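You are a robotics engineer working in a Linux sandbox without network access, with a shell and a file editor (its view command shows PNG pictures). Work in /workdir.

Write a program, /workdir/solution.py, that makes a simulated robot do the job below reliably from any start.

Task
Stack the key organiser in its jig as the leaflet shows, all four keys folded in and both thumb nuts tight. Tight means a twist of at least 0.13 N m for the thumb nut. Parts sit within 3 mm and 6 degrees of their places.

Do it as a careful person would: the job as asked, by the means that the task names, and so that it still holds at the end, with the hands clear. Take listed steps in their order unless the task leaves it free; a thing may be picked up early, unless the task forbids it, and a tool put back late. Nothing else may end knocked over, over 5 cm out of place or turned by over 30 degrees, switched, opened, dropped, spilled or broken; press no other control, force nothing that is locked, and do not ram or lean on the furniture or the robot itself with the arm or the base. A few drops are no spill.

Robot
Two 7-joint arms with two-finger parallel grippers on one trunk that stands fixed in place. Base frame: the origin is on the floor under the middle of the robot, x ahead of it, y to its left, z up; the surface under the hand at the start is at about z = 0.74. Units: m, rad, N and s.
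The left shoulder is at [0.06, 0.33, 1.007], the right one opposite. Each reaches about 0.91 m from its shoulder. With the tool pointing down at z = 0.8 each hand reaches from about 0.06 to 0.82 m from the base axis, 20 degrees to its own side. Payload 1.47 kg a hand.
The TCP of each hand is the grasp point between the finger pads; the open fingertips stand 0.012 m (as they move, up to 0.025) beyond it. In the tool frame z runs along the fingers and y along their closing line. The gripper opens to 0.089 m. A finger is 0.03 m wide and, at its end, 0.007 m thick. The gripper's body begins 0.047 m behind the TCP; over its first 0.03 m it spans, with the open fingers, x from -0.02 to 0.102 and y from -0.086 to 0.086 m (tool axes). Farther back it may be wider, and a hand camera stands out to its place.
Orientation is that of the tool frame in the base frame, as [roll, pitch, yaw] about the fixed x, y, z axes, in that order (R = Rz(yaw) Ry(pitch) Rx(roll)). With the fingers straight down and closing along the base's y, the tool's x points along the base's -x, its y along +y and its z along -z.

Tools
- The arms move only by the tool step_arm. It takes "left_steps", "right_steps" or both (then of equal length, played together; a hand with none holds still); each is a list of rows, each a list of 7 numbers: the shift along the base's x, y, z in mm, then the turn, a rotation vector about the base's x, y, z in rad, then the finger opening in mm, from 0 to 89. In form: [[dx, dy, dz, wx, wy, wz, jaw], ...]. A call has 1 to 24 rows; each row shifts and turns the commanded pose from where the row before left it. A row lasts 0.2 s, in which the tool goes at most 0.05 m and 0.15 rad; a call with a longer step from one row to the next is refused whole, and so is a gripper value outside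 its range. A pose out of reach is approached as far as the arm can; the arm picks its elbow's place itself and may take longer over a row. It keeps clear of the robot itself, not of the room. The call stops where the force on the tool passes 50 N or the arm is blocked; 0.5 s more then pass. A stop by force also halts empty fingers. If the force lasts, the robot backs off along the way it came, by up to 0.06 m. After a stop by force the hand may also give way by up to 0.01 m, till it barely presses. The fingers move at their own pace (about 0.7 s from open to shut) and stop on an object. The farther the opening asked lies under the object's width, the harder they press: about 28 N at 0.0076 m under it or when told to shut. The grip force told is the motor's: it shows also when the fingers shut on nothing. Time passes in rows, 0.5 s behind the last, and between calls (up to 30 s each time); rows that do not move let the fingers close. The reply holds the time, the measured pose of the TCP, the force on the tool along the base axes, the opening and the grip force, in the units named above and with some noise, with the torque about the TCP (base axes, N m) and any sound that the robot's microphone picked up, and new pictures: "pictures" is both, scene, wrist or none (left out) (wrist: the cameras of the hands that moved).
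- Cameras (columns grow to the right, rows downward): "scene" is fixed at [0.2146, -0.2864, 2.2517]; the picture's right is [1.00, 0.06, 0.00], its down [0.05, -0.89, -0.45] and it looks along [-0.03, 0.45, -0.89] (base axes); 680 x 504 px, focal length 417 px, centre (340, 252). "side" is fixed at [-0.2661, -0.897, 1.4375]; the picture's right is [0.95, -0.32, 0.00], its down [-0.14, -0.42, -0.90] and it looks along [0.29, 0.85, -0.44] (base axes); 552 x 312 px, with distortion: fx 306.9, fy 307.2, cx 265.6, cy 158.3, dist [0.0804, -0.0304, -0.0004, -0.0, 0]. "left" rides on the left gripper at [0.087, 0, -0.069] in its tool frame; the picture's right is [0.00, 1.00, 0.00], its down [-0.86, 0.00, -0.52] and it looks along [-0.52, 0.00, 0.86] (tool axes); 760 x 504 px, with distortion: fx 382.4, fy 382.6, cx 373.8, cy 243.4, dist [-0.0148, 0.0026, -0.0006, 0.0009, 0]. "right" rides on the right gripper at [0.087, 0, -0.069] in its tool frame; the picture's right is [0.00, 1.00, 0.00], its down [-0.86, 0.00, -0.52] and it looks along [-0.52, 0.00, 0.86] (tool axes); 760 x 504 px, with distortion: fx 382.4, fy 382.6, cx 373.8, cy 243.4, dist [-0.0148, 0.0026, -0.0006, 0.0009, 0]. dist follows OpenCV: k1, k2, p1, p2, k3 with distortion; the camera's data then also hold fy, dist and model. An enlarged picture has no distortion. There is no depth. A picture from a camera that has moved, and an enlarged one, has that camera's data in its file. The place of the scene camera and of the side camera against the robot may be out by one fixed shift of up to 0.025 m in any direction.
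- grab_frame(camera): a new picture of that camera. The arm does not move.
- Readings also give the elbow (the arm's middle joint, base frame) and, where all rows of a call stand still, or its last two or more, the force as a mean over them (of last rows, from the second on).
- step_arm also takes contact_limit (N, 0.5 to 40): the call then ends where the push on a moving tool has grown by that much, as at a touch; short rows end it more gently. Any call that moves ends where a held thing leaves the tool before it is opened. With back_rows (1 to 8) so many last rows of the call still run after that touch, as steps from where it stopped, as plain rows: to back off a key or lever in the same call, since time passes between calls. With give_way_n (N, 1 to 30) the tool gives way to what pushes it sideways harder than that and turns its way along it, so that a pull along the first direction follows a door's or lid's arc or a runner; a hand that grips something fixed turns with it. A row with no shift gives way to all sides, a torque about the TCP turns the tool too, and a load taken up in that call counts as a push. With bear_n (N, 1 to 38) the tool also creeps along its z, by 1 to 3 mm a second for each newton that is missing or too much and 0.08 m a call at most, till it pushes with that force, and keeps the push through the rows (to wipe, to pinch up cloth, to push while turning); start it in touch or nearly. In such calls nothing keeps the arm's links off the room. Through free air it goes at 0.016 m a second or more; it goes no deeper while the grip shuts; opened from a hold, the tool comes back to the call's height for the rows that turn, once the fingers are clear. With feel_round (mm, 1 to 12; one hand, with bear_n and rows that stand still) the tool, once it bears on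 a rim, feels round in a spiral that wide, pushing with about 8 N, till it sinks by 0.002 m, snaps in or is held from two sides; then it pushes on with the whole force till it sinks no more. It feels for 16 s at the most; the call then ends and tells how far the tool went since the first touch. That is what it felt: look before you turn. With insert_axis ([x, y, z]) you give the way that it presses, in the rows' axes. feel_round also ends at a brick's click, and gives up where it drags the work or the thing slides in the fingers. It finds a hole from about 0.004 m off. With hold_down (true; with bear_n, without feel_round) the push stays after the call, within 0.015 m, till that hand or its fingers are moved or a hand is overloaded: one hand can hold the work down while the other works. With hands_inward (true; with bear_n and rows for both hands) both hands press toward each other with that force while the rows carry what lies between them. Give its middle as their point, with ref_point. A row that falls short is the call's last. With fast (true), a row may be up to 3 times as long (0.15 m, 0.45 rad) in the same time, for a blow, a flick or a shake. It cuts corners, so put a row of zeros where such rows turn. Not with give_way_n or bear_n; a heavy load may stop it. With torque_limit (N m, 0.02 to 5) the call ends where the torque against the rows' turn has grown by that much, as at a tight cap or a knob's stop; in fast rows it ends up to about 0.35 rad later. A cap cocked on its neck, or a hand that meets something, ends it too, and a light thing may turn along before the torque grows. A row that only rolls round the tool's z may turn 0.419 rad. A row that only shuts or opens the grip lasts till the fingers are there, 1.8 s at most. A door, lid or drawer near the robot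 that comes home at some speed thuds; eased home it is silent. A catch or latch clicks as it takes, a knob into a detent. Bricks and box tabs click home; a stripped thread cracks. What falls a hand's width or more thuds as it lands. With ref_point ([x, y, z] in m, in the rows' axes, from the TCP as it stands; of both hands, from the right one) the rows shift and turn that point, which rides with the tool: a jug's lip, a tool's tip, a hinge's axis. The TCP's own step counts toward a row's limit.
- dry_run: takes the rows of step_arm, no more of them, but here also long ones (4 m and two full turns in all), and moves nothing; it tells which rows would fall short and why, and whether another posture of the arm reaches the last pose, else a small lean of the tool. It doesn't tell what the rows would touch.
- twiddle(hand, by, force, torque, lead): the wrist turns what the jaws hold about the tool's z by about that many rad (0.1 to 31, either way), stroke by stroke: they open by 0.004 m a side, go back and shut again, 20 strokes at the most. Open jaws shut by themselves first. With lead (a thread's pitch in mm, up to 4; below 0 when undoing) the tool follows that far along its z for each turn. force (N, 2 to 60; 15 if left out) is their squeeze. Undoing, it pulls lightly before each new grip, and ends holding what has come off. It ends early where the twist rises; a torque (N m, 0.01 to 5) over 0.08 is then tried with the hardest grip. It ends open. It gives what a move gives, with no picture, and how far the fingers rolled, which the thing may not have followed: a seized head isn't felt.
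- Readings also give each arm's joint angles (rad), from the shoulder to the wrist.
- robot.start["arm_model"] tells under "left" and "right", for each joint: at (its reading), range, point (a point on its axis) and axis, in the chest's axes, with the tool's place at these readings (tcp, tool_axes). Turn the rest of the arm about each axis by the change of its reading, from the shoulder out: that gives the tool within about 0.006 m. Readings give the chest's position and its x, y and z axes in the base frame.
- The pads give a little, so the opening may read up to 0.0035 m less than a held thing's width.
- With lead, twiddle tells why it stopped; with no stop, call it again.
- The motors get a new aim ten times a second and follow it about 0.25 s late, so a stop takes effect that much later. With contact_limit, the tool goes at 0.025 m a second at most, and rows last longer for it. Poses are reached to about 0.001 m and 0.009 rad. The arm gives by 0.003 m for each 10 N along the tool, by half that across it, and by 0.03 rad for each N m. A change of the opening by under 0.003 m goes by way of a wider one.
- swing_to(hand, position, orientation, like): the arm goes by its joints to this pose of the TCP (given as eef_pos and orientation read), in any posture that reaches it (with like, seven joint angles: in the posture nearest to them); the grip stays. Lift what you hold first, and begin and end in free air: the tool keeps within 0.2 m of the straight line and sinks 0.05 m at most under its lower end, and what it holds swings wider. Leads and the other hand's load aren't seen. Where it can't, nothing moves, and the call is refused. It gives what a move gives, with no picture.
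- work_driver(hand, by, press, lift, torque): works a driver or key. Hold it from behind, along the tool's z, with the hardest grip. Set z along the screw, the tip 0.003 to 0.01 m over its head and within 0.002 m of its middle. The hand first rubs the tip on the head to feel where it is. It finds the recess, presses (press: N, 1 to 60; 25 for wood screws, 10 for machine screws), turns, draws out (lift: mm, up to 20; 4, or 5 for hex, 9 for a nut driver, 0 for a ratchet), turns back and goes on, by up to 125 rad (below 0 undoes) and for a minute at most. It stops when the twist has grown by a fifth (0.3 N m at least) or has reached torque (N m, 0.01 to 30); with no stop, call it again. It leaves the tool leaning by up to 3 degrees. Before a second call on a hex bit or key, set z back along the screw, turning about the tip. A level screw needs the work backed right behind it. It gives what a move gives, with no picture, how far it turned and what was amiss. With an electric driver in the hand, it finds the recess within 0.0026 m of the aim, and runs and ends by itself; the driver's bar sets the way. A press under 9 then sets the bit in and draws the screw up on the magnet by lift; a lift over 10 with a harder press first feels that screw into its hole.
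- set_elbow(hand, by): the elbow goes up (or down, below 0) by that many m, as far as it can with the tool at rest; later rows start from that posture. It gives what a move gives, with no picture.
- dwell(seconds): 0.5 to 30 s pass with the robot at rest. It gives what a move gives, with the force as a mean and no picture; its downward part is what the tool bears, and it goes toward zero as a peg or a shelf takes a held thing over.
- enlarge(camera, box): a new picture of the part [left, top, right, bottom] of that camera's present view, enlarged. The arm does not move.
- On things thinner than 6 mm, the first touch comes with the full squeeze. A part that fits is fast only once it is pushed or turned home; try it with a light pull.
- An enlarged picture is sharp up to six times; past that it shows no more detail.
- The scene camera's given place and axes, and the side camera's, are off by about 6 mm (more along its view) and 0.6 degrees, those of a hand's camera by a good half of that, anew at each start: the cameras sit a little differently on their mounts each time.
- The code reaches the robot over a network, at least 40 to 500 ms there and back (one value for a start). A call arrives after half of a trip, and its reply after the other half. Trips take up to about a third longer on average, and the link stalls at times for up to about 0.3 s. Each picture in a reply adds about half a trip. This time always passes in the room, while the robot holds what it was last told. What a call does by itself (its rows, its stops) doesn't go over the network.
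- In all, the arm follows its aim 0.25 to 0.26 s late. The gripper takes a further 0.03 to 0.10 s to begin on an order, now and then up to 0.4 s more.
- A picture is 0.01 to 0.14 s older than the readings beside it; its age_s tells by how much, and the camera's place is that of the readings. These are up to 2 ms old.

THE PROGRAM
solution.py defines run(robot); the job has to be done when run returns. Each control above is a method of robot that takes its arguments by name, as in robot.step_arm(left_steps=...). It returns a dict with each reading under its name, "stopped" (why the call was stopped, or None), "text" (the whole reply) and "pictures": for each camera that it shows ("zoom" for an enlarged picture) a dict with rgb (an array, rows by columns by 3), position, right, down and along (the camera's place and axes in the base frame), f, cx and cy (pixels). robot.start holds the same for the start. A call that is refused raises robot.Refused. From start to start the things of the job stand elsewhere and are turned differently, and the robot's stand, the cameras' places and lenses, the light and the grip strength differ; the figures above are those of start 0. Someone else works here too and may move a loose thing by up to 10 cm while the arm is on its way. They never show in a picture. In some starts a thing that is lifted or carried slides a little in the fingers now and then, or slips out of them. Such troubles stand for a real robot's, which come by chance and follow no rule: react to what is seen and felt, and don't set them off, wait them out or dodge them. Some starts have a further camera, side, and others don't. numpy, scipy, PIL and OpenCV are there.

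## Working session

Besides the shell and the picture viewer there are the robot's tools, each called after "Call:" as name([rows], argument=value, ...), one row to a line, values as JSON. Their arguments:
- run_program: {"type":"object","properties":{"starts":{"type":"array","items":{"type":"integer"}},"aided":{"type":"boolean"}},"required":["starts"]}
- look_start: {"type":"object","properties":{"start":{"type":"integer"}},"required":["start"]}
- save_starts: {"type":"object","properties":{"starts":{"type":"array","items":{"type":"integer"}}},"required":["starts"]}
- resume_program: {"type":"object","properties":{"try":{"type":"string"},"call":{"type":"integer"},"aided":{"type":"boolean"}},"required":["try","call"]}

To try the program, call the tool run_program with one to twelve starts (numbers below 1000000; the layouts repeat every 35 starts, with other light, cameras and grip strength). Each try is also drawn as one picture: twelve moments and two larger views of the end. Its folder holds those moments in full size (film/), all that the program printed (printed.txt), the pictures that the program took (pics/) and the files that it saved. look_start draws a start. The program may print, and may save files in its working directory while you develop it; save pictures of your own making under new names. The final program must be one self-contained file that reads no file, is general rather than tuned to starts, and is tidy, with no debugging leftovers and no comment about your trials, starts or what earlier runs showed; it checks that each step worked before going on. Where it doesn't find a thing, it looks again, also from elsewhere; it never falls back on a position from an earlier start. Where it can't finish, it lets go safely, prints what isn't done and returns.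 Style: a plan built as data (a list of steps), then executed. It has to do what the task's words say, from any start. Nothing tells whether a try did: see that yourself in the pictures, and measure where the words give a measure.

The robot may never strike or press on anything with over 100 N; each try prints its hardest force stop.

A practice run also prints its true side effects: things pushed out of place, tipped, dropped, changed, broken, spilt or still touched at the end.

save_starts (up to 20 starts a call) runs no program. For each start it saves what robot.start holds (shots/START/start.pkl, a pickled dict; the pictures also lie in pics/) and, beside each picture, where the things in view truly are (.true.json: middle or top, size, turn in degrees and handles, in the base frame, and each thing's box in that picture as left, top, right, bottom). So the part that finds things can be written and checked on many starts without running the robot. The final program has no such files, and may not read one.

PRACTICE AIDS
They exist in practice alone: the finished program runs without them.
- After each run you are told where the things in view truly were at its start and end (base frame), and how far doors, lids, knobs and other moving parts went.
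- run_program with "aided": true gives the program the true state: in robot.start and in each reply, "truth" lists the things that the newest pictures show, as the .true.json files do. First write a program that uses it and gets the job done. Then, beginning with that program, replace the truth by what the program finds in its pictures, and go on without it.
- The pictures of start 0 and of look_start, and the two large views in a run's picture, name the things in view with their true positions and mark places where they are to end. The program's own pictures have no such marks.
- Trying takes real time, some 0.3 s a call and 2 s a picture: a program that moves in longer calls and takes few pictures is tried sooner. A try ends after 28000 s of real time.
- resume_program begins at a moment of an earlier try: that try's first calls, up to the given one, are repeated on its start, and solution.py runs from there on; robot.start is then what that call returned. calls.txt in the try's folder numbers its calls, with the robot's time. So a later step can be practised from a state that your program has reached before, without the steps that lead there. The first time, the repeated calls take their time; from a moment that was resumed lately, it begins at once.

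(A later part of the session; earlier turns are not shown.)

```bash
cd /workdir; ls; ls src dev; wc -l src/*; cat dev/tail.py; cat dev/build.py
```

```text
dev
pics
runs
shots
solution.py
src
start0
dev:
ba.py
build.py
data.py
ed.py
exp_head.py
exp_nut.py
exp_over.py
exp_stack.py
exp_tw.py
fit0.py
lib0.py
ls.py
mont.py
mount0.pkl
rp.py
sheet_left0.png
sheet_left1.png
sheet_left2.png
sheet_right0.png
sheet_right1.png
sheet_right2.png
sheet_scene0.png
sheet_scene1.png
sheet_scene2.png
src_v1
src_v2
summ.py
t_aim.py
t_bias.py
t_cal.py
t_cand.py
t_close.py
t_col.py
t_dbg.py
t_err.py
t_geo.py
t_jig.py
t_map.py
t_model.py
t_near.py
t_onpost.py
t_plan.py
t_post.py
t_real.py
t_show.py
t_sur.py
t_yaw.py
tail.py
truth.py
v.png
v0.png
v1.png
v2.png
x_fine.py
x_nut.py
x_nut2.py

src:
a_geometry.py
b_camera.py
c_hand.py
d_find.py
e_bench.py
f_grip.py
g_job.py
   68 src/a_geometry.py
  256 src/b_camera.py
  155 src/c_hand.py
  259 src/d_find.py
  143 src/e_bench.py
  103 src/f_grip.py
  409 src/g_job.py
 1393 total


# ======== dev logging
import pickle, sys
np.set_printoptions(suppress=True, linewidth=200, precision=1)
LOG = []; DEV = {}
def _t(): return max(h.reply['clock'] for h in DEV['job'].hands)
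def _rel(p): return inverse(DEV['job'].bench.jig) @ p
_look = Hand.look
def look(self):
    v = _look(self); job = DEV['job']; f = sys._getframe(1); tag = f.f_code.co_name
    pic = dict(self.reply['pictures'][self.side]); name = f's{len(LOG):02d}_{tag}.png'
    cv2.imwrite(name, np.asarray(pic.pop('rgb'))[..., ::-1])
    loc = f.f_locals; part = loc.get('part') or (loc['grip'].part if 'grip' in loc else None)
    kind = loc.get('kind') or (part.kind if part else None)
    exp = loc['seat'] if tag in ('on_post', 'stack') else self.pose @ loc['grip'].held if tag == 'see_held' else part.pose if part else None
    LOG.append(dict(tag=tag, side=self.side, pose=self.pose, pic=pic, file=name, gap=self.gap, truth=self.reply.get('truth'), t=self.reply['clock'],
                    mount=self.lens.mount.copy(), grey=self.lens.grey, jig=job.bench.jig if job.bench else None, kind=kind and ('lying' if kind is LYING_NUT else kind.name), expect=exp))
    pickle.dump(LOG, open('log.pkl', 'wb')); return v
Hand.look = look
def _wrap(cls, name, show):
    old = getattr(cls, name)
    def new(self, *a, **k):
        r = old(self, *a, **k); s = show(self, r, *a, **k)
        if s: print(f'  {_t():.0f} {name} {s}', flush=True)
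        return r
    setattr(cls, name, new)
def _pose(p): return f'{place_of(p)} h{heading(p)/DEG:.0f} s{slant(p)/DEG:.0f}'
def _grip(g): return f'{g.hand.side[0]} {g.part.kind.name} c{g.cost:.1f} {"direct" if g.direct else "VIA"} slant{slant(g.pose)/DEG:.0f} held{place_of(g.held)} gap{g.hand.gap:.1f} roll{g.hand.roll_at(g.pose)/DEG:.0f}'
_init = Job.__init__
def init(self, *a): _init(self, *a); DEV['job'] = self
Job.__init__ = init
_wrap(Job, 'pick', lambda s, r, g: _grip(g))
_wrap(Job, 'approach', lambda s, r, *a: None if r.direct and r.cost < 4 else f'c{r.cost:.1f} {_pose(r.part.pose)}')
_wrap(Job, 'see_held', lambda s, r, g: _pose(g.held))
_wrap(Job, 'insert', lambda s, r, g, seat: f'{r} {place_of(inverse(seat) @ g.hand.pose @ g.held)} F{g.hand.reply[g.hand.side + "_wrist_force"]}')
_wrap(Hand, 'feel', lambda s, r, *a: f'{r:.1f}')
_wrap(Job, 'on_post', lambda s, r, h, k, seat: _pose(inverse(seat) @ r))
_wrap(Job, 'set_down', lambda s, r, g: _pose(g.part.pose))
_wrap(Job, 'turn_nut', lambda s, r, h, a, t: f'{r} rolled {h.reply.get("fingers rolled")} {place_of(_rel(h.pose))} s{slant(h.pose)/DEG:.1f} {h.reply["stopped"] if not r else ""}')
_wrap(Job, 'find_jig', lambda s, r: _pose(s.bench.jig))
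_wrap(Bench, 'find_parts', lambda s, r, *a: _pose(s.jig) + ' | ' + ' '.join(f'{"LY" if p.kind is LYING_NUT else p.kind.name[:3]}{place_of(p.pose).round().astype(int)}' for p in s.loose))
_wrap(Hand, 'set_jaw', lambda s, r, o: f'{s.gap:.1f} z{s.pose[2,3]:.1f} s{slant(s.pose)/DEG:.1f}' if o == 0 and sys._getframe(2).f_code.co_name == 'fold_in' else None)
_wrap(Hand, 'home_in', lambda s, r, t: None if np.linalg.norm((t - s.pose)[:2, 3]) < 0.6 else f'{(t - s.pose)[:2, 3]}')
_wrap(Hand, 'settle', lambda s, r: None if s.aim is not s.pose else 'astray')
_read = Hand.read; _YAW = {}
def read(self, reply):
    _read(self, reply); ch = []
    for t in reply.get('truth') or []:
        if 'key' in t['name'] and 0.7595 < t['centre'][2] < 0.772:
            y = abs(t['yaw'])
            if abs(_YAW.get(t['name'], 90) - y) > 1.5 and 'job' in DEV and not (DEV['job'].grip and DEV['job'].grip.part.kind.name == t['name']): _YAW[t['name']] = y; ch.append(f"{t['name'][:3]}{y:.0f}")
    if ch: print(f"  {reply['clock']:.0f} YAW", *ch)
Hand.read = read
"""build.py [dev] [extra-file]: writes solution.py"""
import glob,sys
s=''.join(open(f).read() for f in sorted(glob.glob('/workdir/src/*.py')))
if 'dev' in sys.argv[1:2]:
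    s+=open('/workdir/dev/tail.py').read()
    for f in sys.argv[2:]: s+=open(f).read() if f.endswith('.py') else f+'\n'
compile(s,'solution','exec'); open('/workdir/solution.py','w').write(s); print(len(s.splitlines()),'lines')
```

```bash
cd /workdir; cat src/g_job.py
```

```text
# ---------------------------------------------------------------- doing the job

CRUISE, HOVER = 805.0, POST_TOP + 7         # heights of the fingertips under way, and of a part over its post
OVERHEAD = 360.0                            # height of a camera over the table for a survey
THREAD = 0.8


class Mishap(Exception):
    """Something went otherwise than planned."""


class Job:
    """The actions of the plan. Each returns True once it has seen that it is done."""

    def __init__(self, robot, wanted):
        self.robot, self.wanted = robot, list(wanted)
        self.hands = [Hand(robot, side) for side in ("left", "right")]
        self.busy = list(self.hands)
        self.bench = self.grip = None
        self.surveys, self.misses = 0, []

    # ------------------------------------------------ getting about

    def go(self, hand, target):
        """Takes a hand to a pose: over the top of things unless it is close by, then gently down."""
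        for other in [other for other in self.busy if other is not hand]:
            self.park(other)
        self.busy = [hand]
        self.travel(hand, target)

    def travel(self, hand, target):
        stopped = None
        if np.linalg.norm((target - hand.aim)[:2, 3]) > 12 or np.linalg.norm(turn_between(hand.aim, target)) > 0.25:
            height = self.safe_height(hand, target)
            ends = [hand.within_reach(raised(end, max(height - end[2, 3], 0)), SPARE / 2)[0] for end in (hand.aim, target)]
            stopped = hand.move(*ends)
        for _ in range(2):
            if not stopped and (distance(hand.aim, target) > 1.5 or np.linalg.norm(turn_between(hand.aim, target)) > 0.01):
                stopped = hand.move(target, stride=5, contact_limit=8)
        if stopped:
            raise Mishap(stopped)

    def safe_height(self, hand, target):
        if self.bench is None:
            return min(hand.aim[2, 3], target[2, 3])
        relief = self.bench.relief()
        path = np.array(hand.line(hand.aim, target, 15, hand.roll))
        points = np.vstack(hand_shape(0, max(hand.jaw, hand.gap)))
        clear = path[:, 2, 3] + relief.depths(relief.wide, path, points).max(axis=1)
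        return max(CRUISE, clear.max() + 8)

    def rise(self, hand, height):
        stopped = hand.move(raised(hand.aim, height), stride=8)
        if stopped:
            raise Mishap(stopped)

    def park(self, hand):
        self.travel(hand, hand_pose((400, 430 * hand.sign, 1020), np.pi))
        self.busy = [other for other in self.busy if other is not hand]

    def look_from(self, hand, pose):
        hand.jaw = 89.0
        self.go(hand, hand.within_reach(pose, 2 * SPARE)[0])
        return hand.look()

    # ------------------------------------------------ looking

    def find_jig(self):
        left, right = self.hands
        for hand, x, y in ((left, 600, 150), (left, 520, 400), (right, 600, -150), (left, 680, 0), (right, 520, -400)):
            camera = shift(x, y, TABLE + OVERHEAD + 50) @ turn(z=np.arctan2(y, x) / 2 + 90 * DEG) @ DOWN
            jig = spot_jig(self.look_from(hand, camera @ inverse(MOUNT)))
            if jig is not None:
                self.bench = Bench(jig)
                return True
        raise Mishap("the jig is not in sight")

    def over_jig(self, way):
        return self.bench.jig @ turn(z=way) @ shift(z=CRUISE + 20 - TABLE) @ DOWN

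    def survey(self):
        """Maps the table and finds the loose parts, each time from other places."""
        hands = [hand for hand in self.hands if hand.within_reach(self.over_jig(0), SPARE)[1] < 25 * DEG]
        aside, ahead = ((0, 40), (50, 90), (-50, 0))[self.surveys % 3]
        views = []
        for hand, stations in zip(hands, np.array_split([200, 60, -100, -260], len(hands))):
            cameras = [self.bench.jig @ shift(x + aside, ahead, OVERHEAD) @ DOWN for x in stations]
            own = [self.look_from(hand, camera @ inverse(MOUNT)) for camera in cameras]
            if hand.lens.grey is None:
                close = [self.look_from(hand, self.over_jig(way)) for way in (0, np.pi)]
                self.bench.jig = calibrate(close + own, self.bench.jig, 0.3 if views else 10)
                hand.lens.grey = np.mean([table_grey(view, self.bench.jig) for view in own], axis=0)
            views += own
        self.surveys += 1
        self.bench.map_ground(views)
        self.bench.find_parts(views, self.wanted)
        return True

    def on_post(self, hand, kind, seat):
        """Looks for a part at its seat or higher up its post. Returns its pose."""
        pose = find_on_post(hand.look(), kind, seat)
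        if pose is None:
            raise Mishap(f"no {kind.name} is seen on the post")
        return pose

    def already_on(self, hand, part, seat):
        """The pose of a part under the hand if it is where it belongs. A nut on its post is never pulled at."""
        if np.linalg.norm((part.pose - seat)[:2, 3]) > 6:
            return None
        if part.kind is NUT:
            return seat
        pose = find_on_post(hand.look(), part.kind, seat) if slant(part.pose) < 0.2 and part.kind is not LYING_NUT else None
        return pose if pose is not None and distance(pose, seat) < 2 else None

    def see_held(self, grip):
        """Looks how the part sits in the fingers."""
        hand = grip.hand
        pose = find_held(hand.look(), grip.part.kind, hand.pose @ grip.held)
        self.check_held(grip)
        if pose is not None:
            grip.held = inverse(hand.pose) @ pose
            grip.held[1, 3] = 0

    # ------------------------------------------------ handling a part

    def check_held(self, grip):
        if grip.hand.gap < grip.part.kind.width - 5:
            raise Mishap(f"the {grip.part.kind.name} is not in the fingers")

    def seeing_hands(self):
        return [hand for hand in self.hands if hand.lens.grey is not None]

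    def choose_grip(self, kind, seat):
        """The best grip on a part of a kind; one that has fallen on the jig goes first."""
        parts = self.bench.named(kind)
        parts = [part for part in parts if self.bench.on_jig(part)] or parts
        grips = [plan_grip(self.bench, hand, part, seat, self.misses) for hand in self.seeing_hands() for part in parts]
        grip = min(grips, key=lambda grip: grip.cost + 0.3 * (grip.hand not in self.busy), default=None)
        if grip is None or grip.cost > HOPELESS:
            raise Mishap(f"no {kind.name} is seen where a hand can take it")
        return grip

    def approach(self, grip, seat):
        """Comes down over a part, looking how it lies. Returns the grip that suits what was seen."""
        hand, part = grip.hand, grip.part
        hand.jaw, views = part.kind.width + OPENING, []
        for height in (55, 20):
            self.go(hand, raised(grip.pose, height))
            views.append(hand.look())
            kinds = (NUT, LYING_NUT) if part.kind.name == NUT.name else (part.kind,)
            (merit, pose), kind = max(((find_near(views, kind, part.pose), kind) for kind in kinds), key=lambda fit: fit[0][0])
            if merit < 0.42:
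                self.bench.phantoms.append(part)
                raise Mishap(f"the {part.kind.name} is not where it was seen")
            part.kind, part.pose = kind, pose
            if kind is SPACER:
                part.pose = pose @ turn(z=grain(views[0], pose) - heading(pose))
            grip = plan_grip(self.bench, hand, part, seat, self.misses, near=grip.pose)
        return grip

    def pick(self, grip):
        """Takes the part and lifts it. On flat ground, or where it has missed before, the fingers go deeper."""
        hand, part = grip.hand, grip.part
        if grip.cost > HOPELESS:
            self.bench.phantoms.append(part)
            raise Mishap(f"there is no room for the fingers at the {part.kind.name}")
        grounded = part.kind is SPACER and part.pose[2, 3] < RIB - 1
        deeper = 1.5 * (grounded or any(distance(miss, grip.pose) < 15 for miss in self.misses))
        self.misses.append(grip.pose)
        self.go(hand, raised(grip.pose, 15))
        if hand.lower(grip.pose[2, 3] - deeper) and hand.pose[2, 3] > part.outline()[:, 2].max() + 1:
            raise Mishap(f"the fingers met something over the {part.kind.name}")
        hand.set_jaw(0)
        grip.held = as_held(part.kind, inverse(hand.pose) @ part.pose)
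        self.grip = grip
        self.check_held(grip)
        if hand.gap > part.kind.width + 2:
            raise Mishap(f"the {part.kind.name} is askew in the fingers")
        self.rise(hand, HOVER - part.pose[2, 3] if self.bench.on_jig(part) else 15)
        self.check_held(grip)
        self.misses.pop()

    def set_down(self, grip):
        """Lays the held part on the bare table. A nut that lay on its side is tipped so that it falls flat."""
        hand, part = grip.hand, grip.part
        spot, middle = self.bench.free_spot(part)
        lying = part.kind is LYING_NUT
        if lying:
            tipping = turn(y=48 * DEG * np.sign((grip.held[:3, :3].T @ [0, 0, 1])[0]))
            targets = alike(NUT, spot) @ shift(z=10.5) @ tipping @ shift(z=-8.7)
        else:
            targets = alike(TOP_BAR if part.kind.symmetry else NUT, spot) @ shift(-middle)
        _, pose, _ = plan_arrival(self.bench, hand, part, grip.held, targets)
        self.go(hand, raised(pose, 15))
        self.check_held(grip)
        hand.lower(pose[2, 3] - 4)
        part.pose = level(shift(z=TABLE - (hand.pose @ grip.held)[2, 3]) @ hand.pose @ grip.held)
        part.laid_down = True
        self.let_go(hand)
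        if lying:
            self.survey()

    def let_go(self, hand):
        hand.release(max(hand.gap, 18) + OPENING)
        self.grip = None
        self.rise(hand, 32)

    def insert(self, grip, seat):
        """Brings the held part over its post and down it. Returns whether it went down."""
        hand, part, kind = grip.hand, grip.part, grip.part.kind
        for radius in (2.0, 3.0, 4.0):
            for height in (HOVER, POST_TOP + 3):
                cost, pose, lift = plan_arrival(self.bench, hand, part, grip.held, alike(kind, seat))
                if cost > 2 * DETOUR or lift > kind.drop + 1:
                    return False
                self.go(hand, raised(pose, height - seat[2, 3]))
                if height == HOVER:
                    self.see_held(grip)
            hand.home_in(pose)
            if self.thread(grip, pose[2, 3], lift, radius):
                return True
            self.rise(hand, HOVER - (hand.pose @ grip.held)[2, 3])
        return False

    def thread(self, grip, seated, lift, radius):
        """Lowers the hand towards the height at which its part is seated, feeling past what stops it."""
        hand, kind = grip.hand, grip.part.kind
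        lowest = seated + (max(lift + 1.5, 0) if kind is SPACER else -1.5)
        enough = seated + {NUT: POST_TOP - 1.5 - NUTS, SPACER: max(lift, 0) + 3}.get(kind, 3.0)
        hand.lower(lowest)
        for _ in range(3):
            if hand.pose[2, 3] < enough or hand.feel(radius, 3.0 if kind is SPACER else 6.0) < 0.5:
                break
            self.check_held(grip)
        if kind is SPACER and hand.pose[2, 3] < lowest - 0.7:
            hand.follow([raised(hand.aim, lowest - hand.pose[2, 3])])
        if kind is TOP_BAR and hand.pose[2, 3] < enough:
            self.jog(hand, seated)
        return hand.pose[2, 3] < enough

    def jog(self, hand, seated):
        """Gets the bar past the step in the posts by tapping to each side; rubbing would drag the keys."""
        middle = raised(hand.aim, 1.5)
        for way in np.arange(6) * 137 * DEG:
            if hand.pose[2, 3] < seated + 1.1:
                break
            hand.follow([raised(hand.aim, 1.5), shift(0.8 * np.cos(way), 0.8 * np.sin(way)) @ middle])
            hand.lower(seated - 1.5)

    def straddle(self, part, height):
        """Sets open fingers, as upright as may be, on either side of a part on its post. Returns the hand."""
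        ways = alike(TOP_BAR if part.kind.symmetry else NUT, part.pose)
        options = [(plan_arrival(self.bench, hand, part, shift(z=height) @ DOWN, ways), hand) for hand in self.seeing_hands()]
        (_, pose, _), hand = min(options, key=lambda option: option[0][0] + 0.5 * (option[1] not in self.busy))
        hand.jaw = part.kind.width + OPENING
        if distance(hand.aim, pose) > 8 or np.linalg.norm(turn_between(hand.aim, pose)) > 0.25:
            self.go(hand, raised(pose, HOVER + 10 - pose[2, 3]))
        self.go(hand, raised(pose, 1))
        hand.home_in(pose)
        hand.lower(pose[2, 3])
        return hand

    def screw(self, nut, torque):
        """Turns a nut that is on its post down till the twist rises to the torque. Returns whether it is at its seat."""
        seat = nut.pose
        for _ in range(10):
            hand = self.straddle(nut, 4.0)          # centred anew each time, or the loose stack is rocked
            hand.read(self.robot.twiddle(hand=hand.side, by=8, force=15, torque=torque, lead=THREAD))
            hand.aim, stopped = hand.pose, hand.reply["stopped"]
            if stopped and "torque asked for" not in stopped:
                raise Mishap(stopped)
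            if stopped:
                break
        self.let_go(hand)
        return bool(stopped) and distance(self.on_post(hand, NUT, seat), seat) < 2.5

    # ------------------------------------------------ the steps

    def seat(self, post, height):
        return self.bench.jig @ shift(post, 0, height - TABLE) @ turn(z=np.pi * (post > 0))

    def stack(self, kind, post, height):
        """Puts a part on its post, unless it has fallen there; a nut is run down."""
        seat = self.seat(post, height)
        grip = self.approach(self.choose_grip(kind, seat), seat)
        hand, part = grip.hand, grip.part
        pose = self.already_on(hand, part, seat)
        if pose is None:
            self.pick(grip)
            if not (grip.direct and self.insert(grip, seat)):
                self.set_down(grip)
                return False
            self.let_go(hand)
            pose = self.on_post(hand, kind, seat)
        part.pose = seat if kind is NUT else pose
        if not (self.screw(part, SNUG) if kind is NUT else distance(pose, seat) < 2):
            print(f"The {kind.name} has not gone down to its seat.")
            return False
        self.bench.loose.remove(part)
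        self.bench.stacked.append(part)
        self.wanted.remove(kind)
        return True

    def fold_in(self, height):
        """Looks whether the keys at a height lie in line with the bars; one that doesn't is turned by its head."""
        hand, pose = min(itertools.product(self.seeing_hands(), (self.over_jig(0), self.over_jig(np.pi))),
                         key=lambda way: way[0].within_reach(way[1], SPARE)[1] + 0.1 * (way[0] not in self.busy))
        view = self.look_from(hand, pose)
        folded = True
        for post in (LEFT, RIGHT):
            seat = self.seat(post, height)
            key = min(self.bench.stacked, key=lambda part: distance(part.pose, seat))
            key.pose = find_swung(view, key.kind, seat)
            if agreement([view], key.kind.edges, key.pose) < 0.3:
                raise Mishap(f"the {key.kind.name} is not seen on its post")
            swing = wrap(heading(key.pose) - heading(seat))
            if abs(swing) > 2.5 * DEG:
                self.swing_back(key, swing)
                folded = False
        return folded

    def swing_back(self, key, swing):
        hand = self.straddle(key, 2.0)
        hand.set_jaw(key.kind.width - 4)
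        axle = shift(*place_of(key.pose))
        lifted = raised(hand.aim, 0.8)
        hand.follow([lifted] + [axle @ turn(z=-swing * share) @ inverse(axle) @ lifted for share in np.linspace(0.1, 1, 10)])
        self.let_go(hand)

    def tighten(self, post):
        seat = self.seat(post, NUTS)
        return self.screw(min(self.bench.stacked, key=lambda part: distance(part.pose, seat)), TIGHT)

    def withdraw(self):
        for hand in list(self.busy):
            self.park(hand)
        return True

    def recover(self):
        """Frees the hand after a mishap; what it still holds, it lays down."""
        for hand in self.busy:
            hand.follow([hand.aim] * 3)
            if self.grip is not None and abs(hand.gap - self.grip.part.kind.width + 1.5) < 3.5:
                self.set_down(self.grip)
            elif hand.pose[2, 3] < CRUISE:
                self.let_go(hand)
        self.grip = None


# ---------------------------------------------------------------- the plan

@dataclass
class Step:
    text: str
    action: object
    arguments: tuple = ()


LEFT, RIGHT = POST_SPAN, -POST_SPAN
LOWER_KEYS, SPACERS, UPPER_KEYS, BAR, NUTS = 758.3 + np.cumsum([0, 5, 3, 5, 4])
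SNUG, TIGHT = 0.06, 0.2                     # N m
ATTEMPTS = 8

PLAN = [
    Step("find the jig", Job.find_jig),
    Step("find the parts", Job.survey),
    Step("put the red key on the left post", Job.stack, (RED_KEY, LEFT, LOWER_KEYS)),
    Step("put the blue key on the right post", Job.stack, (BLUE_KEY, RIGHT, LOWER_KEYS)),
    Step("put a spacer on the left post", Job.stack, (SPACER, LEFT, SPACERS)),
    Step("put a spacer on the right post", Job.stack, (SPACER, RIGHT, SPACERS)),
    Step("fold the lower keys in", Job.fold_in, (LOWER_KEYS,)),
    Step("put the yellow key on the left post", Job.stack, (YELLOW_KEY, LEFT, UPPER_KEYS)),
    Step("put the green key on the right post", Job.stack, (GREEN_KEY, RIGHT, UPPER_KEYS)),
    Step("fold the upper keys in", Job.fold_in, (UPPER_KEYS,)),
    Step("put the top bar on both posts", Job.stack, (TOP_BAR, 0.0, BAR)),
    Step("run a nut down the left post", Job.stack, (NUT, LEFT, NUTS)),
    Step("run a nut down the right post", Job.stack, (NUT, RIGHT, NUTS)),
    Step("tighten the right nut", Job.tighten, (RIGHT,)),
    Step("tighten the left nut", Job.tighten, (LEFT,)),
    Step("take the hands away", Job.withdraw),
]


def carry_out(job, step):
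    """Tries a step till it is done; after a mishap the hand is freed and the table looked over anew."""
    upset = False
    for _ in range(ATTEMPTS):
        try:
            if upset:
                job.recover()
                if job.surveys:
                    job.survey()
            upset = False
            if step.action(job, *step.arguments):
                return True
        except (Mishap, job.robot.Refused) as mishap:
            print(f"While trying to {step.text}: {mishap}.")
            upset = True
    return False


def run(robot):
    job = Job(robot, [step.arguments[0] for step in PLAN if step.action is Job.stack])
    for number, step in enumerate(PLAN):
        if not carry_out(job, step):
            carry_out(job, Step("let go", lambda job: job.recover() or job.withdraw()))
            print("Not done: " + "; ".join(left.text for left in PLAN[number:-1]) + ".")
            return
    print("The key organiser is stacked and both nuts are tight.")
```

```bash
cd /workdir; cat src/a_geometry.py src/b_camera.py src/c_hand.py
```

```text
"""Stacks the key organiser in its jig. Lengths are in mm, poses are 4 x 4 frames."""
import itertools
from dataclasses import dataclass, field

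import cv2
import numpy as np
from scipy import ndimage
from scipy.optimize import least_squares
from scipy.spatial.transform import Rotation

DEG = np.pi / 180


# ---------------------------------------------------------------- geometry

def shift(x=0.0, y=0.0, z=0.0):
    pose = np.eye(4)
    pose[:3, 3] = x, y, z
    return pose


def turn(x=0.0, y=0.0, z=0.0):
    pose = np.eye(4)
    pose[:3, :3] = cv2.Rodrigues(np.array([x, y, z], float))[0]
    return pose


def inverse(pose):
    return np.linalg.inv(pose)


def carry(pose, points):
    """Points given in a frame (or in a stack of frames), in that frame's parent."""
    return np.asarray(points) @ np.swapaxes(pose[..., :3, :3], -1, -2) + pose[..., None, :3, 3]


def place_of(pose):
    return pose[..., :3, 3]


def heading(pose):
    return np.arctan2(pose[..., 1, 0], pose[..., 0, 0])


def slant(pose):
    return np.arccos(np.clip(abs(pose[..., 2, 2]), 0, 1))


def wrap(angle):
    return (angle + np.pi) % (2 * np.pi) - np.pi


def turn_between(first, second):
    return Rotation.from_matrix(second[:3, :3] @ first[:3, :3].T).as_rotvec()


def distance(first, second):
    return np.linalg.norm(place_of(first) - place_of(second), axis=-1)


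def level(pose):
    return shift(*place_of(pose)) @ turn(z=heading(pose))


def raised(pose, height):
    return shift(z=height) @ pose


# ---------------------------------------------------------------- shapes

TABLE, BOARD, RIB = 740.0, 748.0, 756.0     # heights of what a part may lie on
JIG_TOP, POST_TOP, POST_SPAN = 757.0, 783.0, 45.0


def rim(length, width, radius, z, x=0.0, lower=False, step=1.5):
    """Samples of a level edge round a rounded box: place, tangent and the side it is seen from."""
    angles = (np.arange(4)[:, None] + np.linspace(0, 1, 9)).ravel() * np.pi / 2
    corners = np.repeat([[1, 1], [-1, 1], [-1, -1], [1, -1]], 9, axis=0)
    ring = corners * [length / 2 - radius, width / 2 - radius] + radius * np.c_[np.cos(angles), np.sin(angles)]
    ring, angles = np.vstack([ring, ring[:1]]), np.r_[angles, 2 * np.pi]
    run = np.r_[0, np.cumsum(np.linalg.norm(np.diff(ring, axis=0), axis=1) + 1e-9)]
    at = np.linspace(0, run[-1], max(16, int(run[-1] / step)), endpoint=False)
    px, py, out = (np.interp(at, run, values) for values in (ring[:, 0] + x, ring[:, 1], angles))
    zero = np.zeros_like(px)
    facing = np.c_[np.cos(out), np.sin(out), zero] if lower else np.c_[zero, zero, zero + 1]
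    return np.stack([np.c_[px, py, zero + z], np.c_[-np.sin(out), np.cos(out), zero], facing], axis=1)


def slab(length, width, radius, height, bevel=0.3, step=1.5):
    return np.vstack([rim(length - 2 * bevel, width - 2 * bevel, radius - bevel, height - bevel, step=step),
                      rim(length, width, radius, bevel, lower=True, step=step)])


def hole(diameter, z, x=0.0):
    return rim(diameter, diameter, diameter / 2, z, x)


def blade():
    sides = rim(30, 7.7, 0.1, 3.2, x=24.5)
    return sides[(abs(sides[:, 1, 0]) > 0.99) & (sides[:, 0, 0] > 13)]


def spots(radius, z, xs=(0.0,)):
    angles = np.arange(16) * np.pi / 8
    return np.vstack([np.c_[x + radius * np.cos(angles), radius * np.sin(angles), np.full(16, z)] for x in xs])


@dataclass(eq=False)
class Kind:
    """A kind of part. Its frame lies on its underside, in its hole (the bar's: between its holes)."""
    name: str
    width: float
    height: float
    extent: tuple                           # from where to where it reaches along its x
    edges: np.ndarray
    face: np.ndarray                        # points on its coloured top
    hue: tuple                              # middle and half range, degrees
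    saturation: tuple
    symmetry: int                           # 1: has a way round; 2: two alike; 0: round
    depth: float                            # how far the fingertips go beneath its underside
    drop: float = 1.0                       # how far it may fall to its seat


def key_kind(colour, hue, saturation):
    edges = np.vstack([rim(21.9, 21.8, 6, 3.4, x=0.85), rim(22, 22, 6.5, -0.7, x=0.85, lower=True), hole(5.7, 3.6), blade()])
    return Kind(colour + " key", 22, 5, (-10, 42), edges, spots(7, 5), hue, saturation, 1, 0.7)


def lying_nut_edges():
    parts = []
    for side in (1, -1):
        face = np.vstack([rim(18, 18, 9, 4.7), rim(18, 18, 9, 4.7, lower=True), hole(6, 4.5)])
        face = face @ turn(y=side * 90 * DEG)[:3, :3].T
        face[:, 0, 2] += 8.7
        parts.append(face)
    flanks = rim(10, 18.2, 0.1, 8.7)
    return np.vstack(parts + [flanks[abs(flanks[:, 1, 0]) > 0.99]])


RED_KEY = key_kind("red", (4, 10), (0.3, 1))
BLUE_KEY = key_kind("blue", (220, 25), (0.3, 1))
YELLOW_KEY = key_kind("yellow", (52, 9), (0.35, 1))
GREEN_KEY = key_kind("green", (125, 35), (0.2, 1))
KEYS = RED_KEY, BLUE_KEY, YELLOW_KEY, GREEN_KEY
SPACER = Kind("spacer", 20, 3, (-10, 10), np.vstack([rim(20, 20, 10, 2.4), rim(20, 20, 10, 0.4, lower=True), hole(5.7, 2.3)]),
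              spots(6.5, 3), (0, 360), (0, 0.22), 0, 1.3, 5.5)
TOP_BAR = Kind("top bar", 22, 4, (-56, 56),
               np.vstack([rim(111.6, 21.9, 6.3, 3.5, step=3), rim(112, 22, 6.5, 0.2, lower=True, step=3),
                          hole(5.9, 3.4, -45), hole(5.9, 3.4, 45)]),
               spots(7, 4, (-45, -22, 0, 22, 45)), (20, 8), (0.35, 1), 2, 2.0)
NUT = Kind("thumb nut", 18, 10, (-9, 9), np.vstack([rim(18.3, 18.3, 9.15, 9.05), rim(18, 18, 9, 0, lower=True), hole(5.55, 8.8)]),
           spots(6, 10), (52, 13.5), (0.25, 1), 0, -2.0, 4.0)
LYING_NUT = Kind("thumb nut", 18, 17.4, (-5, 5), lying_nut_edges(), spots(3.5, 16.5), NUT.hue, NUT.saturation, 2, -4.0)
HELD_NUT_EDGES = np.vstack([rim(18, 18, 9, 9.05, lower=True) * [[1], [1], [-1]], rim(18, 18, 9, 0, lower=True), hole(7, 10)])
JIG_EDGES = np.vstack([slab(170, 54, 4.5, JIG_TOP - TABLE, step=3), rim(113, 23, 0.5, JIG_TOP - TABLE, step=3)])

LEAFLET_WIDTH, LEAFLET_LENGTH, LEAFLET_SLOPE = 420, 328, 54 * DEG       # its frame is in the middle of its foot
LEAFLET_EDGES = (rim(LEAFLET_WIDTH, LEAFLET_LENGTH, 0.5, 0, step=6) - [[0, LEAFLET_LENGTH / 2, 0], [0] * 3, [0] * 3]
                 ) @ turn(x=LEAFLET_SLOPE)[:3, :3]
LEAFLET_EDGES = LEAFLET_EDGES[LEAFLET_EDGES[:, 0, 2] < 60]


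# ---------------------------------------------------------------- cameras

MOUNT = shift(87, 0, -69 - 24.7) @ turn(y=-31.1 * DEG) @ turn(z=90 * DEG)


@dataclass
class Lens:
    """What is known of a hand camera: where it sits, and the colour that it gives the table."""
    mount: np.ndarray = field(default_factory=MOUNT.copy)
    grey: np.ndarray = None


def sample(image, pixels):
    """The image's values at an array of pixel places; zero outside."""
    flat = pixels.reshape(-1, 2).astype(np.float32)
    padded = np.vstack([flat, np.zeros((-len(flat) % 1024, 2), np.float32)]).reshape(-1, 1024, 2)
    values = cv2.remap(image, padded, None, cv2.INTER_LINEAR)
    return values.reshape(-1, *image.shape[2:])[:len(flat)].reshape(pixels.shape[:-1] + image.shape[2:])


class View:
    """A picture of a hand camera with the pose that the hand had."""

    def __init__(self, picture, pose, gap, lens):
        self.rgb = np.asarray(picture["rgb"], np.float32)
        self.pose, self.lens = pose, lens
        self.focal = np.array([picture["f"], picture.get("fy", picture["f"])])
        self.centre = np.array([picture["cx"], picture["cy"]]) - 0.5
        self.distortion = picture.get("dist", [0.0] * 5)
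        self.clear = self.past_fingers(gap)
        smooth = cv2.GaussianBlur(self.rgb, (0, 0), 0.8)
        level = 8 * (cv2.GaussianBlur(self.rgb.max(axis=2), (0, 0), 6)[..., None] + 15)
        across, down = (cv2.Sobel(smooth, cv2.CV_32F, *way) / level for way in ((1, 0), (0, 1)))
        self.tensor = np.dstack([(a * b).sum(axis=2) for a, b in ((across, across), (across, down), (down, down))])

    @property
    def camera(self):
        return self.pose @ self.lens.mount

    def project(self, points):
        seen = (points - place_of(self.camera)) @ self.camera[:3, :3]
        depth = np.maximum(seen[..., 2], 1e-3)
        x, y = np.clip(seen[..., 0] / depth, -2, 2), np.clip(seen[..., 1] / depth, -2, 2)
        k1, k2, p1, p2, k3 = self.distortion
        r2 = x * x + y * y
        gain = 1 + r2 * (k1 + r2 * (k2 + r2 * k3))
        bent = np.stack([x * gain + 2 * p1 * x * y + p2 * (r2 + 2 * x * x),
                         y * gain + 2 * p2 * x * y + p1 * (r2 + 2 * y * y)], axis=-1)
        return bent * self.focal + self.centre

    def past_fingers(self, gap):
        """One where the picture shows the room, zero at its border and on the fingers."""
        clear = np.zeros(self.rgb.shape[:2], np.float32)
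        clear[3:-3, 3:-3] = 1
        half, drawn_back = gap / 2, shift(z=-12.5 * (gap / 89) ** 3.5)
        links = [(16, half - 0.5, half + 9, 1, -20), (17, half - 0.5, half + 15, -14, -50), (22, half + 2, half + 26, -36, -58),
                 (24, 8, 66, -66, -74)]
        for side in (1, -1):
            boxes = [np.array(list(itertools.product((-x, x), (side * inner, side * outer), (low, high))), float)
                     for x, inner, outer, low, high in links]
            for solid in (boxes[0], boxes[1], np.vstack(boxes[2:])):
                pixels = self.project(carry(self.pose @ drawn_back, solid)).round().astype(np.int32)
                cv2.fillConvexPoly(clear, cv2.convexHull(pixels), 0)
        return clear

    def colours(self, points):
        """Hue (degrees), saturation and brightness (the table's is one) at points, and which are in sight."""
        pixels = self.project(points)
        grey = np.full(3, 150.0) if self.lens.grey is None else self.lens.grey
        rgb = (sample(self.rgb, pixels) / grey).astype(np.float32)
        hsv = cv2.cvtColor(rgb.reshape(1, -1, 3), cv2.COLOR_RGB2HSV).reshape(rgb.shape)
        hsv[..., 0] -= 14 * (hsv[..., 1] - 0.6)             # warm colours turn yellower as they deepen in shade
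        return hsv, sample(self.clear, pixels) > 0.5

    def sharpness(self, pixels, normals):
        """How steeply the colour changes along the normals."""
        xx, xy, yy = np.moveaxis(sample(self.tensor, pixels), -1, 0)
        nx, ny = normals[..., 0], normals[..., 1]
        return np.sqrt(np.maximum(xx * nx * nx + 2 * xy * nx * ny + yy * ny * ny, 0))

    def trace(self, edges, poses):
        """Where the edges fall in the picture: pixels, normals, and whether each is in sight."""
        points = carry(poses, edges[:, 0])
        pixels = self.project(points)
        along = self.project(carry(poses, edges[:, 0] + 0.1 * edges[:, 1])) - pixels
        normals = along[..., ::-1] * [1, -1] / (np.linalg.norm(along, axis=-1, keepdims=True) + 1e-9)
        facing = edges[:, 2] @ np.swapaxes(poses[..., :3, :3], -1, -2)
        ray = place_of(self.camera) - points
        faces = np.sum(facing * ray, axis=-1) > 0.15 * np.linalg.norm(ray, axis=-1)
        return pixels, normals, faces & (sample(self.clear, pixels) > 0.5)


# ---------------------------------------------------------------- fitting shapes to pictures

FAINT = 0.04                                # the sharpness of an edge that is just seen


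def agreement(views, edges, poses):
    """For each pose, the share of the shape's edges that the pictures show (0 to 1)."""
    total = count = 0
    for view in views:
        pixels, normals, seen = view.trace(edges, poses)
        across = view.sharpness(pixels, normals)
        clean = np.maximum(across - view.sharpness(pixels, normals[..., ::-1] * [1, -1]), 0)
        total = total + np.sum(seen * clean / (clean + FAINT), axis=-1)
        count = count + np.maximum(seen.sum(axis=-1), 0.3 * len(edges))
    return total / count


def find_edges(view, edges, pose, reach):
    """The picture's edges nearest to the shape's: shape points, pixels, normals, weights."""
    pixels, normals, seen = view.trace(edges, pose)
    pixels, normals, points = pixels[seen], normals[seen], edges[seen, 0]
    if not len(points):
        return points, pixels, normals, np.zeros(0)
    steps = np.arange(-reach - 1, reach + 1.1)
    profile = view.sharpness(pixels[:, None] + steps[:, None] * normals[:, None], normals[:, None])
    before, here, after = profile[:, :-2], profile[:, 1:-1], profile[:, 2:]
    merit = here * (here >= before) * (here >= after) * np.exp(-0.5 * (steps[1:-1] / reach) ** 2)
    row, best = np.arange(len(points)), merit.argmax(axis=1)
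    a, b, c = before[row, best], here[row, best], after[row, best]
    offset = steps[best + 1] + np.clip(0.5 * (a - c) / np.minimum(a - 2 * b + c, -1e-9), -0.5, 0.5)
    return points, pixels + offset[:, None] * normals, normals, (merit[row, best] > 0) * b * b / (b * b + FAINT ** 2)


def adjust(views, edges, pose_for, spread, starts=None, reaches=(3, 2, 2)):
    """Fits the unknowns of pose_for, which are about zero within spread, to the pictures' edges."""
    spread = np.asarray(spread, float)
    unknowns = np.zeros(len(spread))
    for reach in reaches:
        poses = starts or [pose_for(unknowns * spread)] * len(views)
        found = [find_edges(view, edges, pose, reach) for view, pose in zip(views, poses)]

        def misfit(scaled):
            pose = pose_for(scaled * spread)
            gaps = [weights * np.sum((view.project(carry(pose, points)) - pixels) * normals, axis=1)
                    for view, (points, pixels, normals, weights) in zip(views, found)]
            gaps = np.concatenate(gaps)
            return np.r_[gaps / (1 + (gaps / 0.7) ** 2) ** 0.25, 2 * scaled]

        unknowns, starts = least_squares(misfit, unknowns, max_nfev=25, xtol=1e-4).x, None
    return pose_for(unknowns * spread)


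def nudged(pose, by):
    """The pose shifted and turned along its own axes."""
    return pose @ shift(*by[:3]) @ turn(*by[3:6])


def spread_round(pose, span, step, yaws=(0.0,), lifts=(0.0,)):
    """A stack of poses on a grid round a pose."""
    steps = np.arange(-round(span / step), round(span / step) + 1) * step
    offsets = np.array(list(itertools.product(steps, steps, lifts)))
    poses = np.repeat([pose @ turn(z=yaw) for yaw in yaws], len(offsets), axis=0)
    poses[:, :3, 3] += np.tile(offsets, (len(yaws), 1))
    return poses


def best_of(views, edges, poses):
    return poses[np.argmax(agreement(views, edges, poses))]


# ---------------------------------------------------------------- hands

TIP = 24.7                                  # fingertips beyond the TCP
TO_TCP = shift(z=-TIP)
DOWN = np.diag([-1.0, 1.0, -1.0, 1.0])
ARM_LENGTH, WRIST_OFFSET, WRIST_TO_TIP = 648.5, 76.0, 271.5
STILL = 2                                   # rows that let an arm come to rest


def hand_pose(place, yaw, lean=(0.0, 0.0)):
    """Fingertips at a place, pointing down, with the wrist tipped towards lean."""
    return shift(*place) @ turn(-lean[1], lean[0]) @ turn(z=yaw) @ DOWN


def yaw_and_lean(pose):
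    up = -pose[:3, 2]
    lean = up[:2] / np.sinc(np.arccos(np.clip(up[2], -1, 1)) / np.pi)
    return heading(turn(lean[1], -lean[0]) @ pose @ DOWN), lean


class Hand:
    """One arm. Its pose is that of the point between the fingertips."""

    def __init__(self, robot, side):
        self.robot, self.side = robot, side
        self.sign = 1 if side == "left" else -1
        self.shoulder = np.array([60.0, 330.0 * self.sign, 1007.0])
        self.read(robot.start)
        self.aim, self.jaw, self.lens = self.pose, 89.0, Lens()

    def read(self, reply):
        self.reply = reply
        tcp = shift(*1000 * np.array(reply[self.side + "_eef_pos"]))
        tcp[:3, :3] = Rotation.from_euler("xyz", reply[self.side + "_orientation"]).as_matrix()
        self.pose = tcp @ shift(z=TIP)
        self.gap = 1000 * reply[self.side + "_finger_gap"]
        self.roll = reply[self.side + "_joint angles"][6] + np.pi

    def spare_reach(self, pose):
        """How much farther the arm could stretch at this pose."""
        axis = pose[..., :3, 2]
        arm = place_of(pose) - WRIST_TO_TIP * axis - self.shoulder
        along = np.sum(arm * axis, axis=-1)
        across = np.sqrt(np.maximum(np.sum(arm * arm, axis=-1) - along ** 2, 0))
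        return ARM_LENGTH - np.hypot(across - WRIST_OFFSET, along)

    def bearing(self, pose):
        offset = place_of(pose) - self.shoulder
        return np.arctan2(offset[..., 1], offset[..., 0])

    def roll_at(self, pose):
        """The last joint's angle at this pose; its stops lie near zero and a full turn."""
        yaw = np.arctan2(-pose[..., 0, 1] - pose[..., 1, 0], pose[..., 1, 1] - pose[..., 0, 0])
        return self.sign * (yaw - self.bearing(pose)) % (2 * np.pi)

    def within_reach(self, poses, spare):
        """The poses tipped towards the shoulder as far as the reach needs, and by what angle."""
        bearing = self.bearing(poses)
        axis = np.stack([np.sin(bearing), -np.cos(bearing), 0 * bearing], axis=-1)
        tipped, angle = poses.copy(), np.zeros(np.shape(bearing))
        for _ in range(4):
            angle = np.clip(angle + (spare - self.spare_reach(tipped)) / WRIST_TO_TIP, 0, 40 * DEG)
            tipped[..., :3, :3] = Rotation.from_rotvec(axis * angle[..., None]).as_matrix() @ poses[..., :3, :3]
        return tipped, angle

    def line(self, start, end, stride, roll=None):
        """Poses from start to end, with the wrist turning the way that its stops allow."""
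        first = self.roll_at(start)
        if roll is not None:
            first = roll + wrap(first - roll)
        spin = self.sign * (self.roll_at(end) - first) + wrap(self.bearing(end) - self.bearing(start))
        (yaw, lean), (_, end_lean) = yaw_and_lean(start), yaw_and_lean(end)
        if distance(start, end) < 60 and np.linalg.norm(turn_between(start, end)) < 0.2 and abs(spin) < np.pi:
            spin = wrap(spin)
        angle = abs(spin) + np.linalg.norm(end_lean - lean)
        count = int(max(distance(start, end) / stride, angle / 0.14)) + 1
        return [hand_pose(place_of(start) * (1 - t) + place_of(end) * t, yaw + spin * t,
                          lean * (1 - t) + end_lean * t) for t in np.arange(1, count + 1) / count]

    def follow(self, path, **options):
        """Runs through the poses. Returns why the arm stopped, if it did."""
        for first in range(0, len(path), 24):
            tcps = [pose @ TO_TCP for pose in [self.aim] + path[first:first + 24]]
            rows = [[*map(float, place_of(b) - place_of(a)), *map(float, turn_between(a, b)), float(self.jaw)]
                    for a, b in zip(tcps, tcps[1:])]
            self.read(self.robot.step_arm(**{self.side + "_steps": rows}, **options))
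            if self.reply["stopped"]:
                self.aim = self.pose
                return self.reply["stopped"]
            self.aim = path[first:first + 24][-1]
        return None

    def move(self, *targets, stride=40.0, **options):
        """Goes through free air by way of the targets and comes to rest at the last."""
        path, start, roll = [], self.aim, self.roll
        for target in targets:
            path += self.line(start, target, stride, roll) + [target]
            start, roll = target, None
        return self.follow(path + [start] * (STILL - 1), **options) or self.settle()

    def settle(self):
        """Waits till a lagging arm is at rest, and learns from where it is what it takes its aim to be."""
        before = self.aim
        for _ in range(6):
            if distance(before, self.pose) < 1.5 and np.linalg.norm(turn_between(before, self.pose)) < 0.015:
                break
            before = self.pose
            self.follow([self.aim] * 2 * STILL)
        error = place_of(self.pose) - place_of(self.aim)
        astray = np.linalg.norm(error) > 3 or np.linalg.norm(turn_between(self.aim, self.pose)) > 0.03
        self.aim = self.pose if astray else shift(*error / 2) @ self.aim

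    def home_in(self, target):
        """Corrects the aim till the hand stands right over or at the target."""
        for _ in range(6):
            error, twist = (target - self.pose)[:2, 3], turn_between(self.pose, target)[2]
            if np.hypot(np.linalg.norm(error), POST_SPAN * twist) < 0.55:
                break
            place = place_of(self.aim)
            self.follow([shift(*0.7 * error) @ shift(*place) @ turn(z=0.7 * twist) @ shift(*-place) @ self.aim] * STILL)

    def lower(self, height, limit=3.0):
        """Goes gently straight down to a height. Returns whether it touched something on the way."""
        for _ in range(3):
            start, drop = self.aim, self.pose[2, 3] - height
            if drop < 0.5:
                break
            if self.follow(self.line(start, raised(start, -drop), 2.0), contact_limit=limit):
                self.aim = raised(start, self.pose[2, 3] - start[2, 3])
                return True
        return False

    def feel(self, radius, force):
        """Feels for the hole with what the hand holds. Returns how far it sank."""
        before = self.pose[2, 3]
        self.follow([self.aim] * 2, bear_n=force, feel_round=radius, insert_axis=[0, 0, -1])
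        self.aim = self.pose
        return before - self.pose[2, 3]

    def set_jaw(self, opening):
        self.jaw = opening
        self.follow([self.aim])

    def release(self, opening):
        """Takes the push off what it holds, and lets go."""
        push = self.reply[self.side + "_wrist_force"][2]
        if push > 2:
            self.follow([raised(self.aim, min(0.3 * push, 2.5))])
        self.set_jaw(opening)

    def look(self):
        self.follow([self.aim], pictures="wrist")
        return View(self.reply["pictures"][self.side], self.pose, self.gap, self.lens)
```

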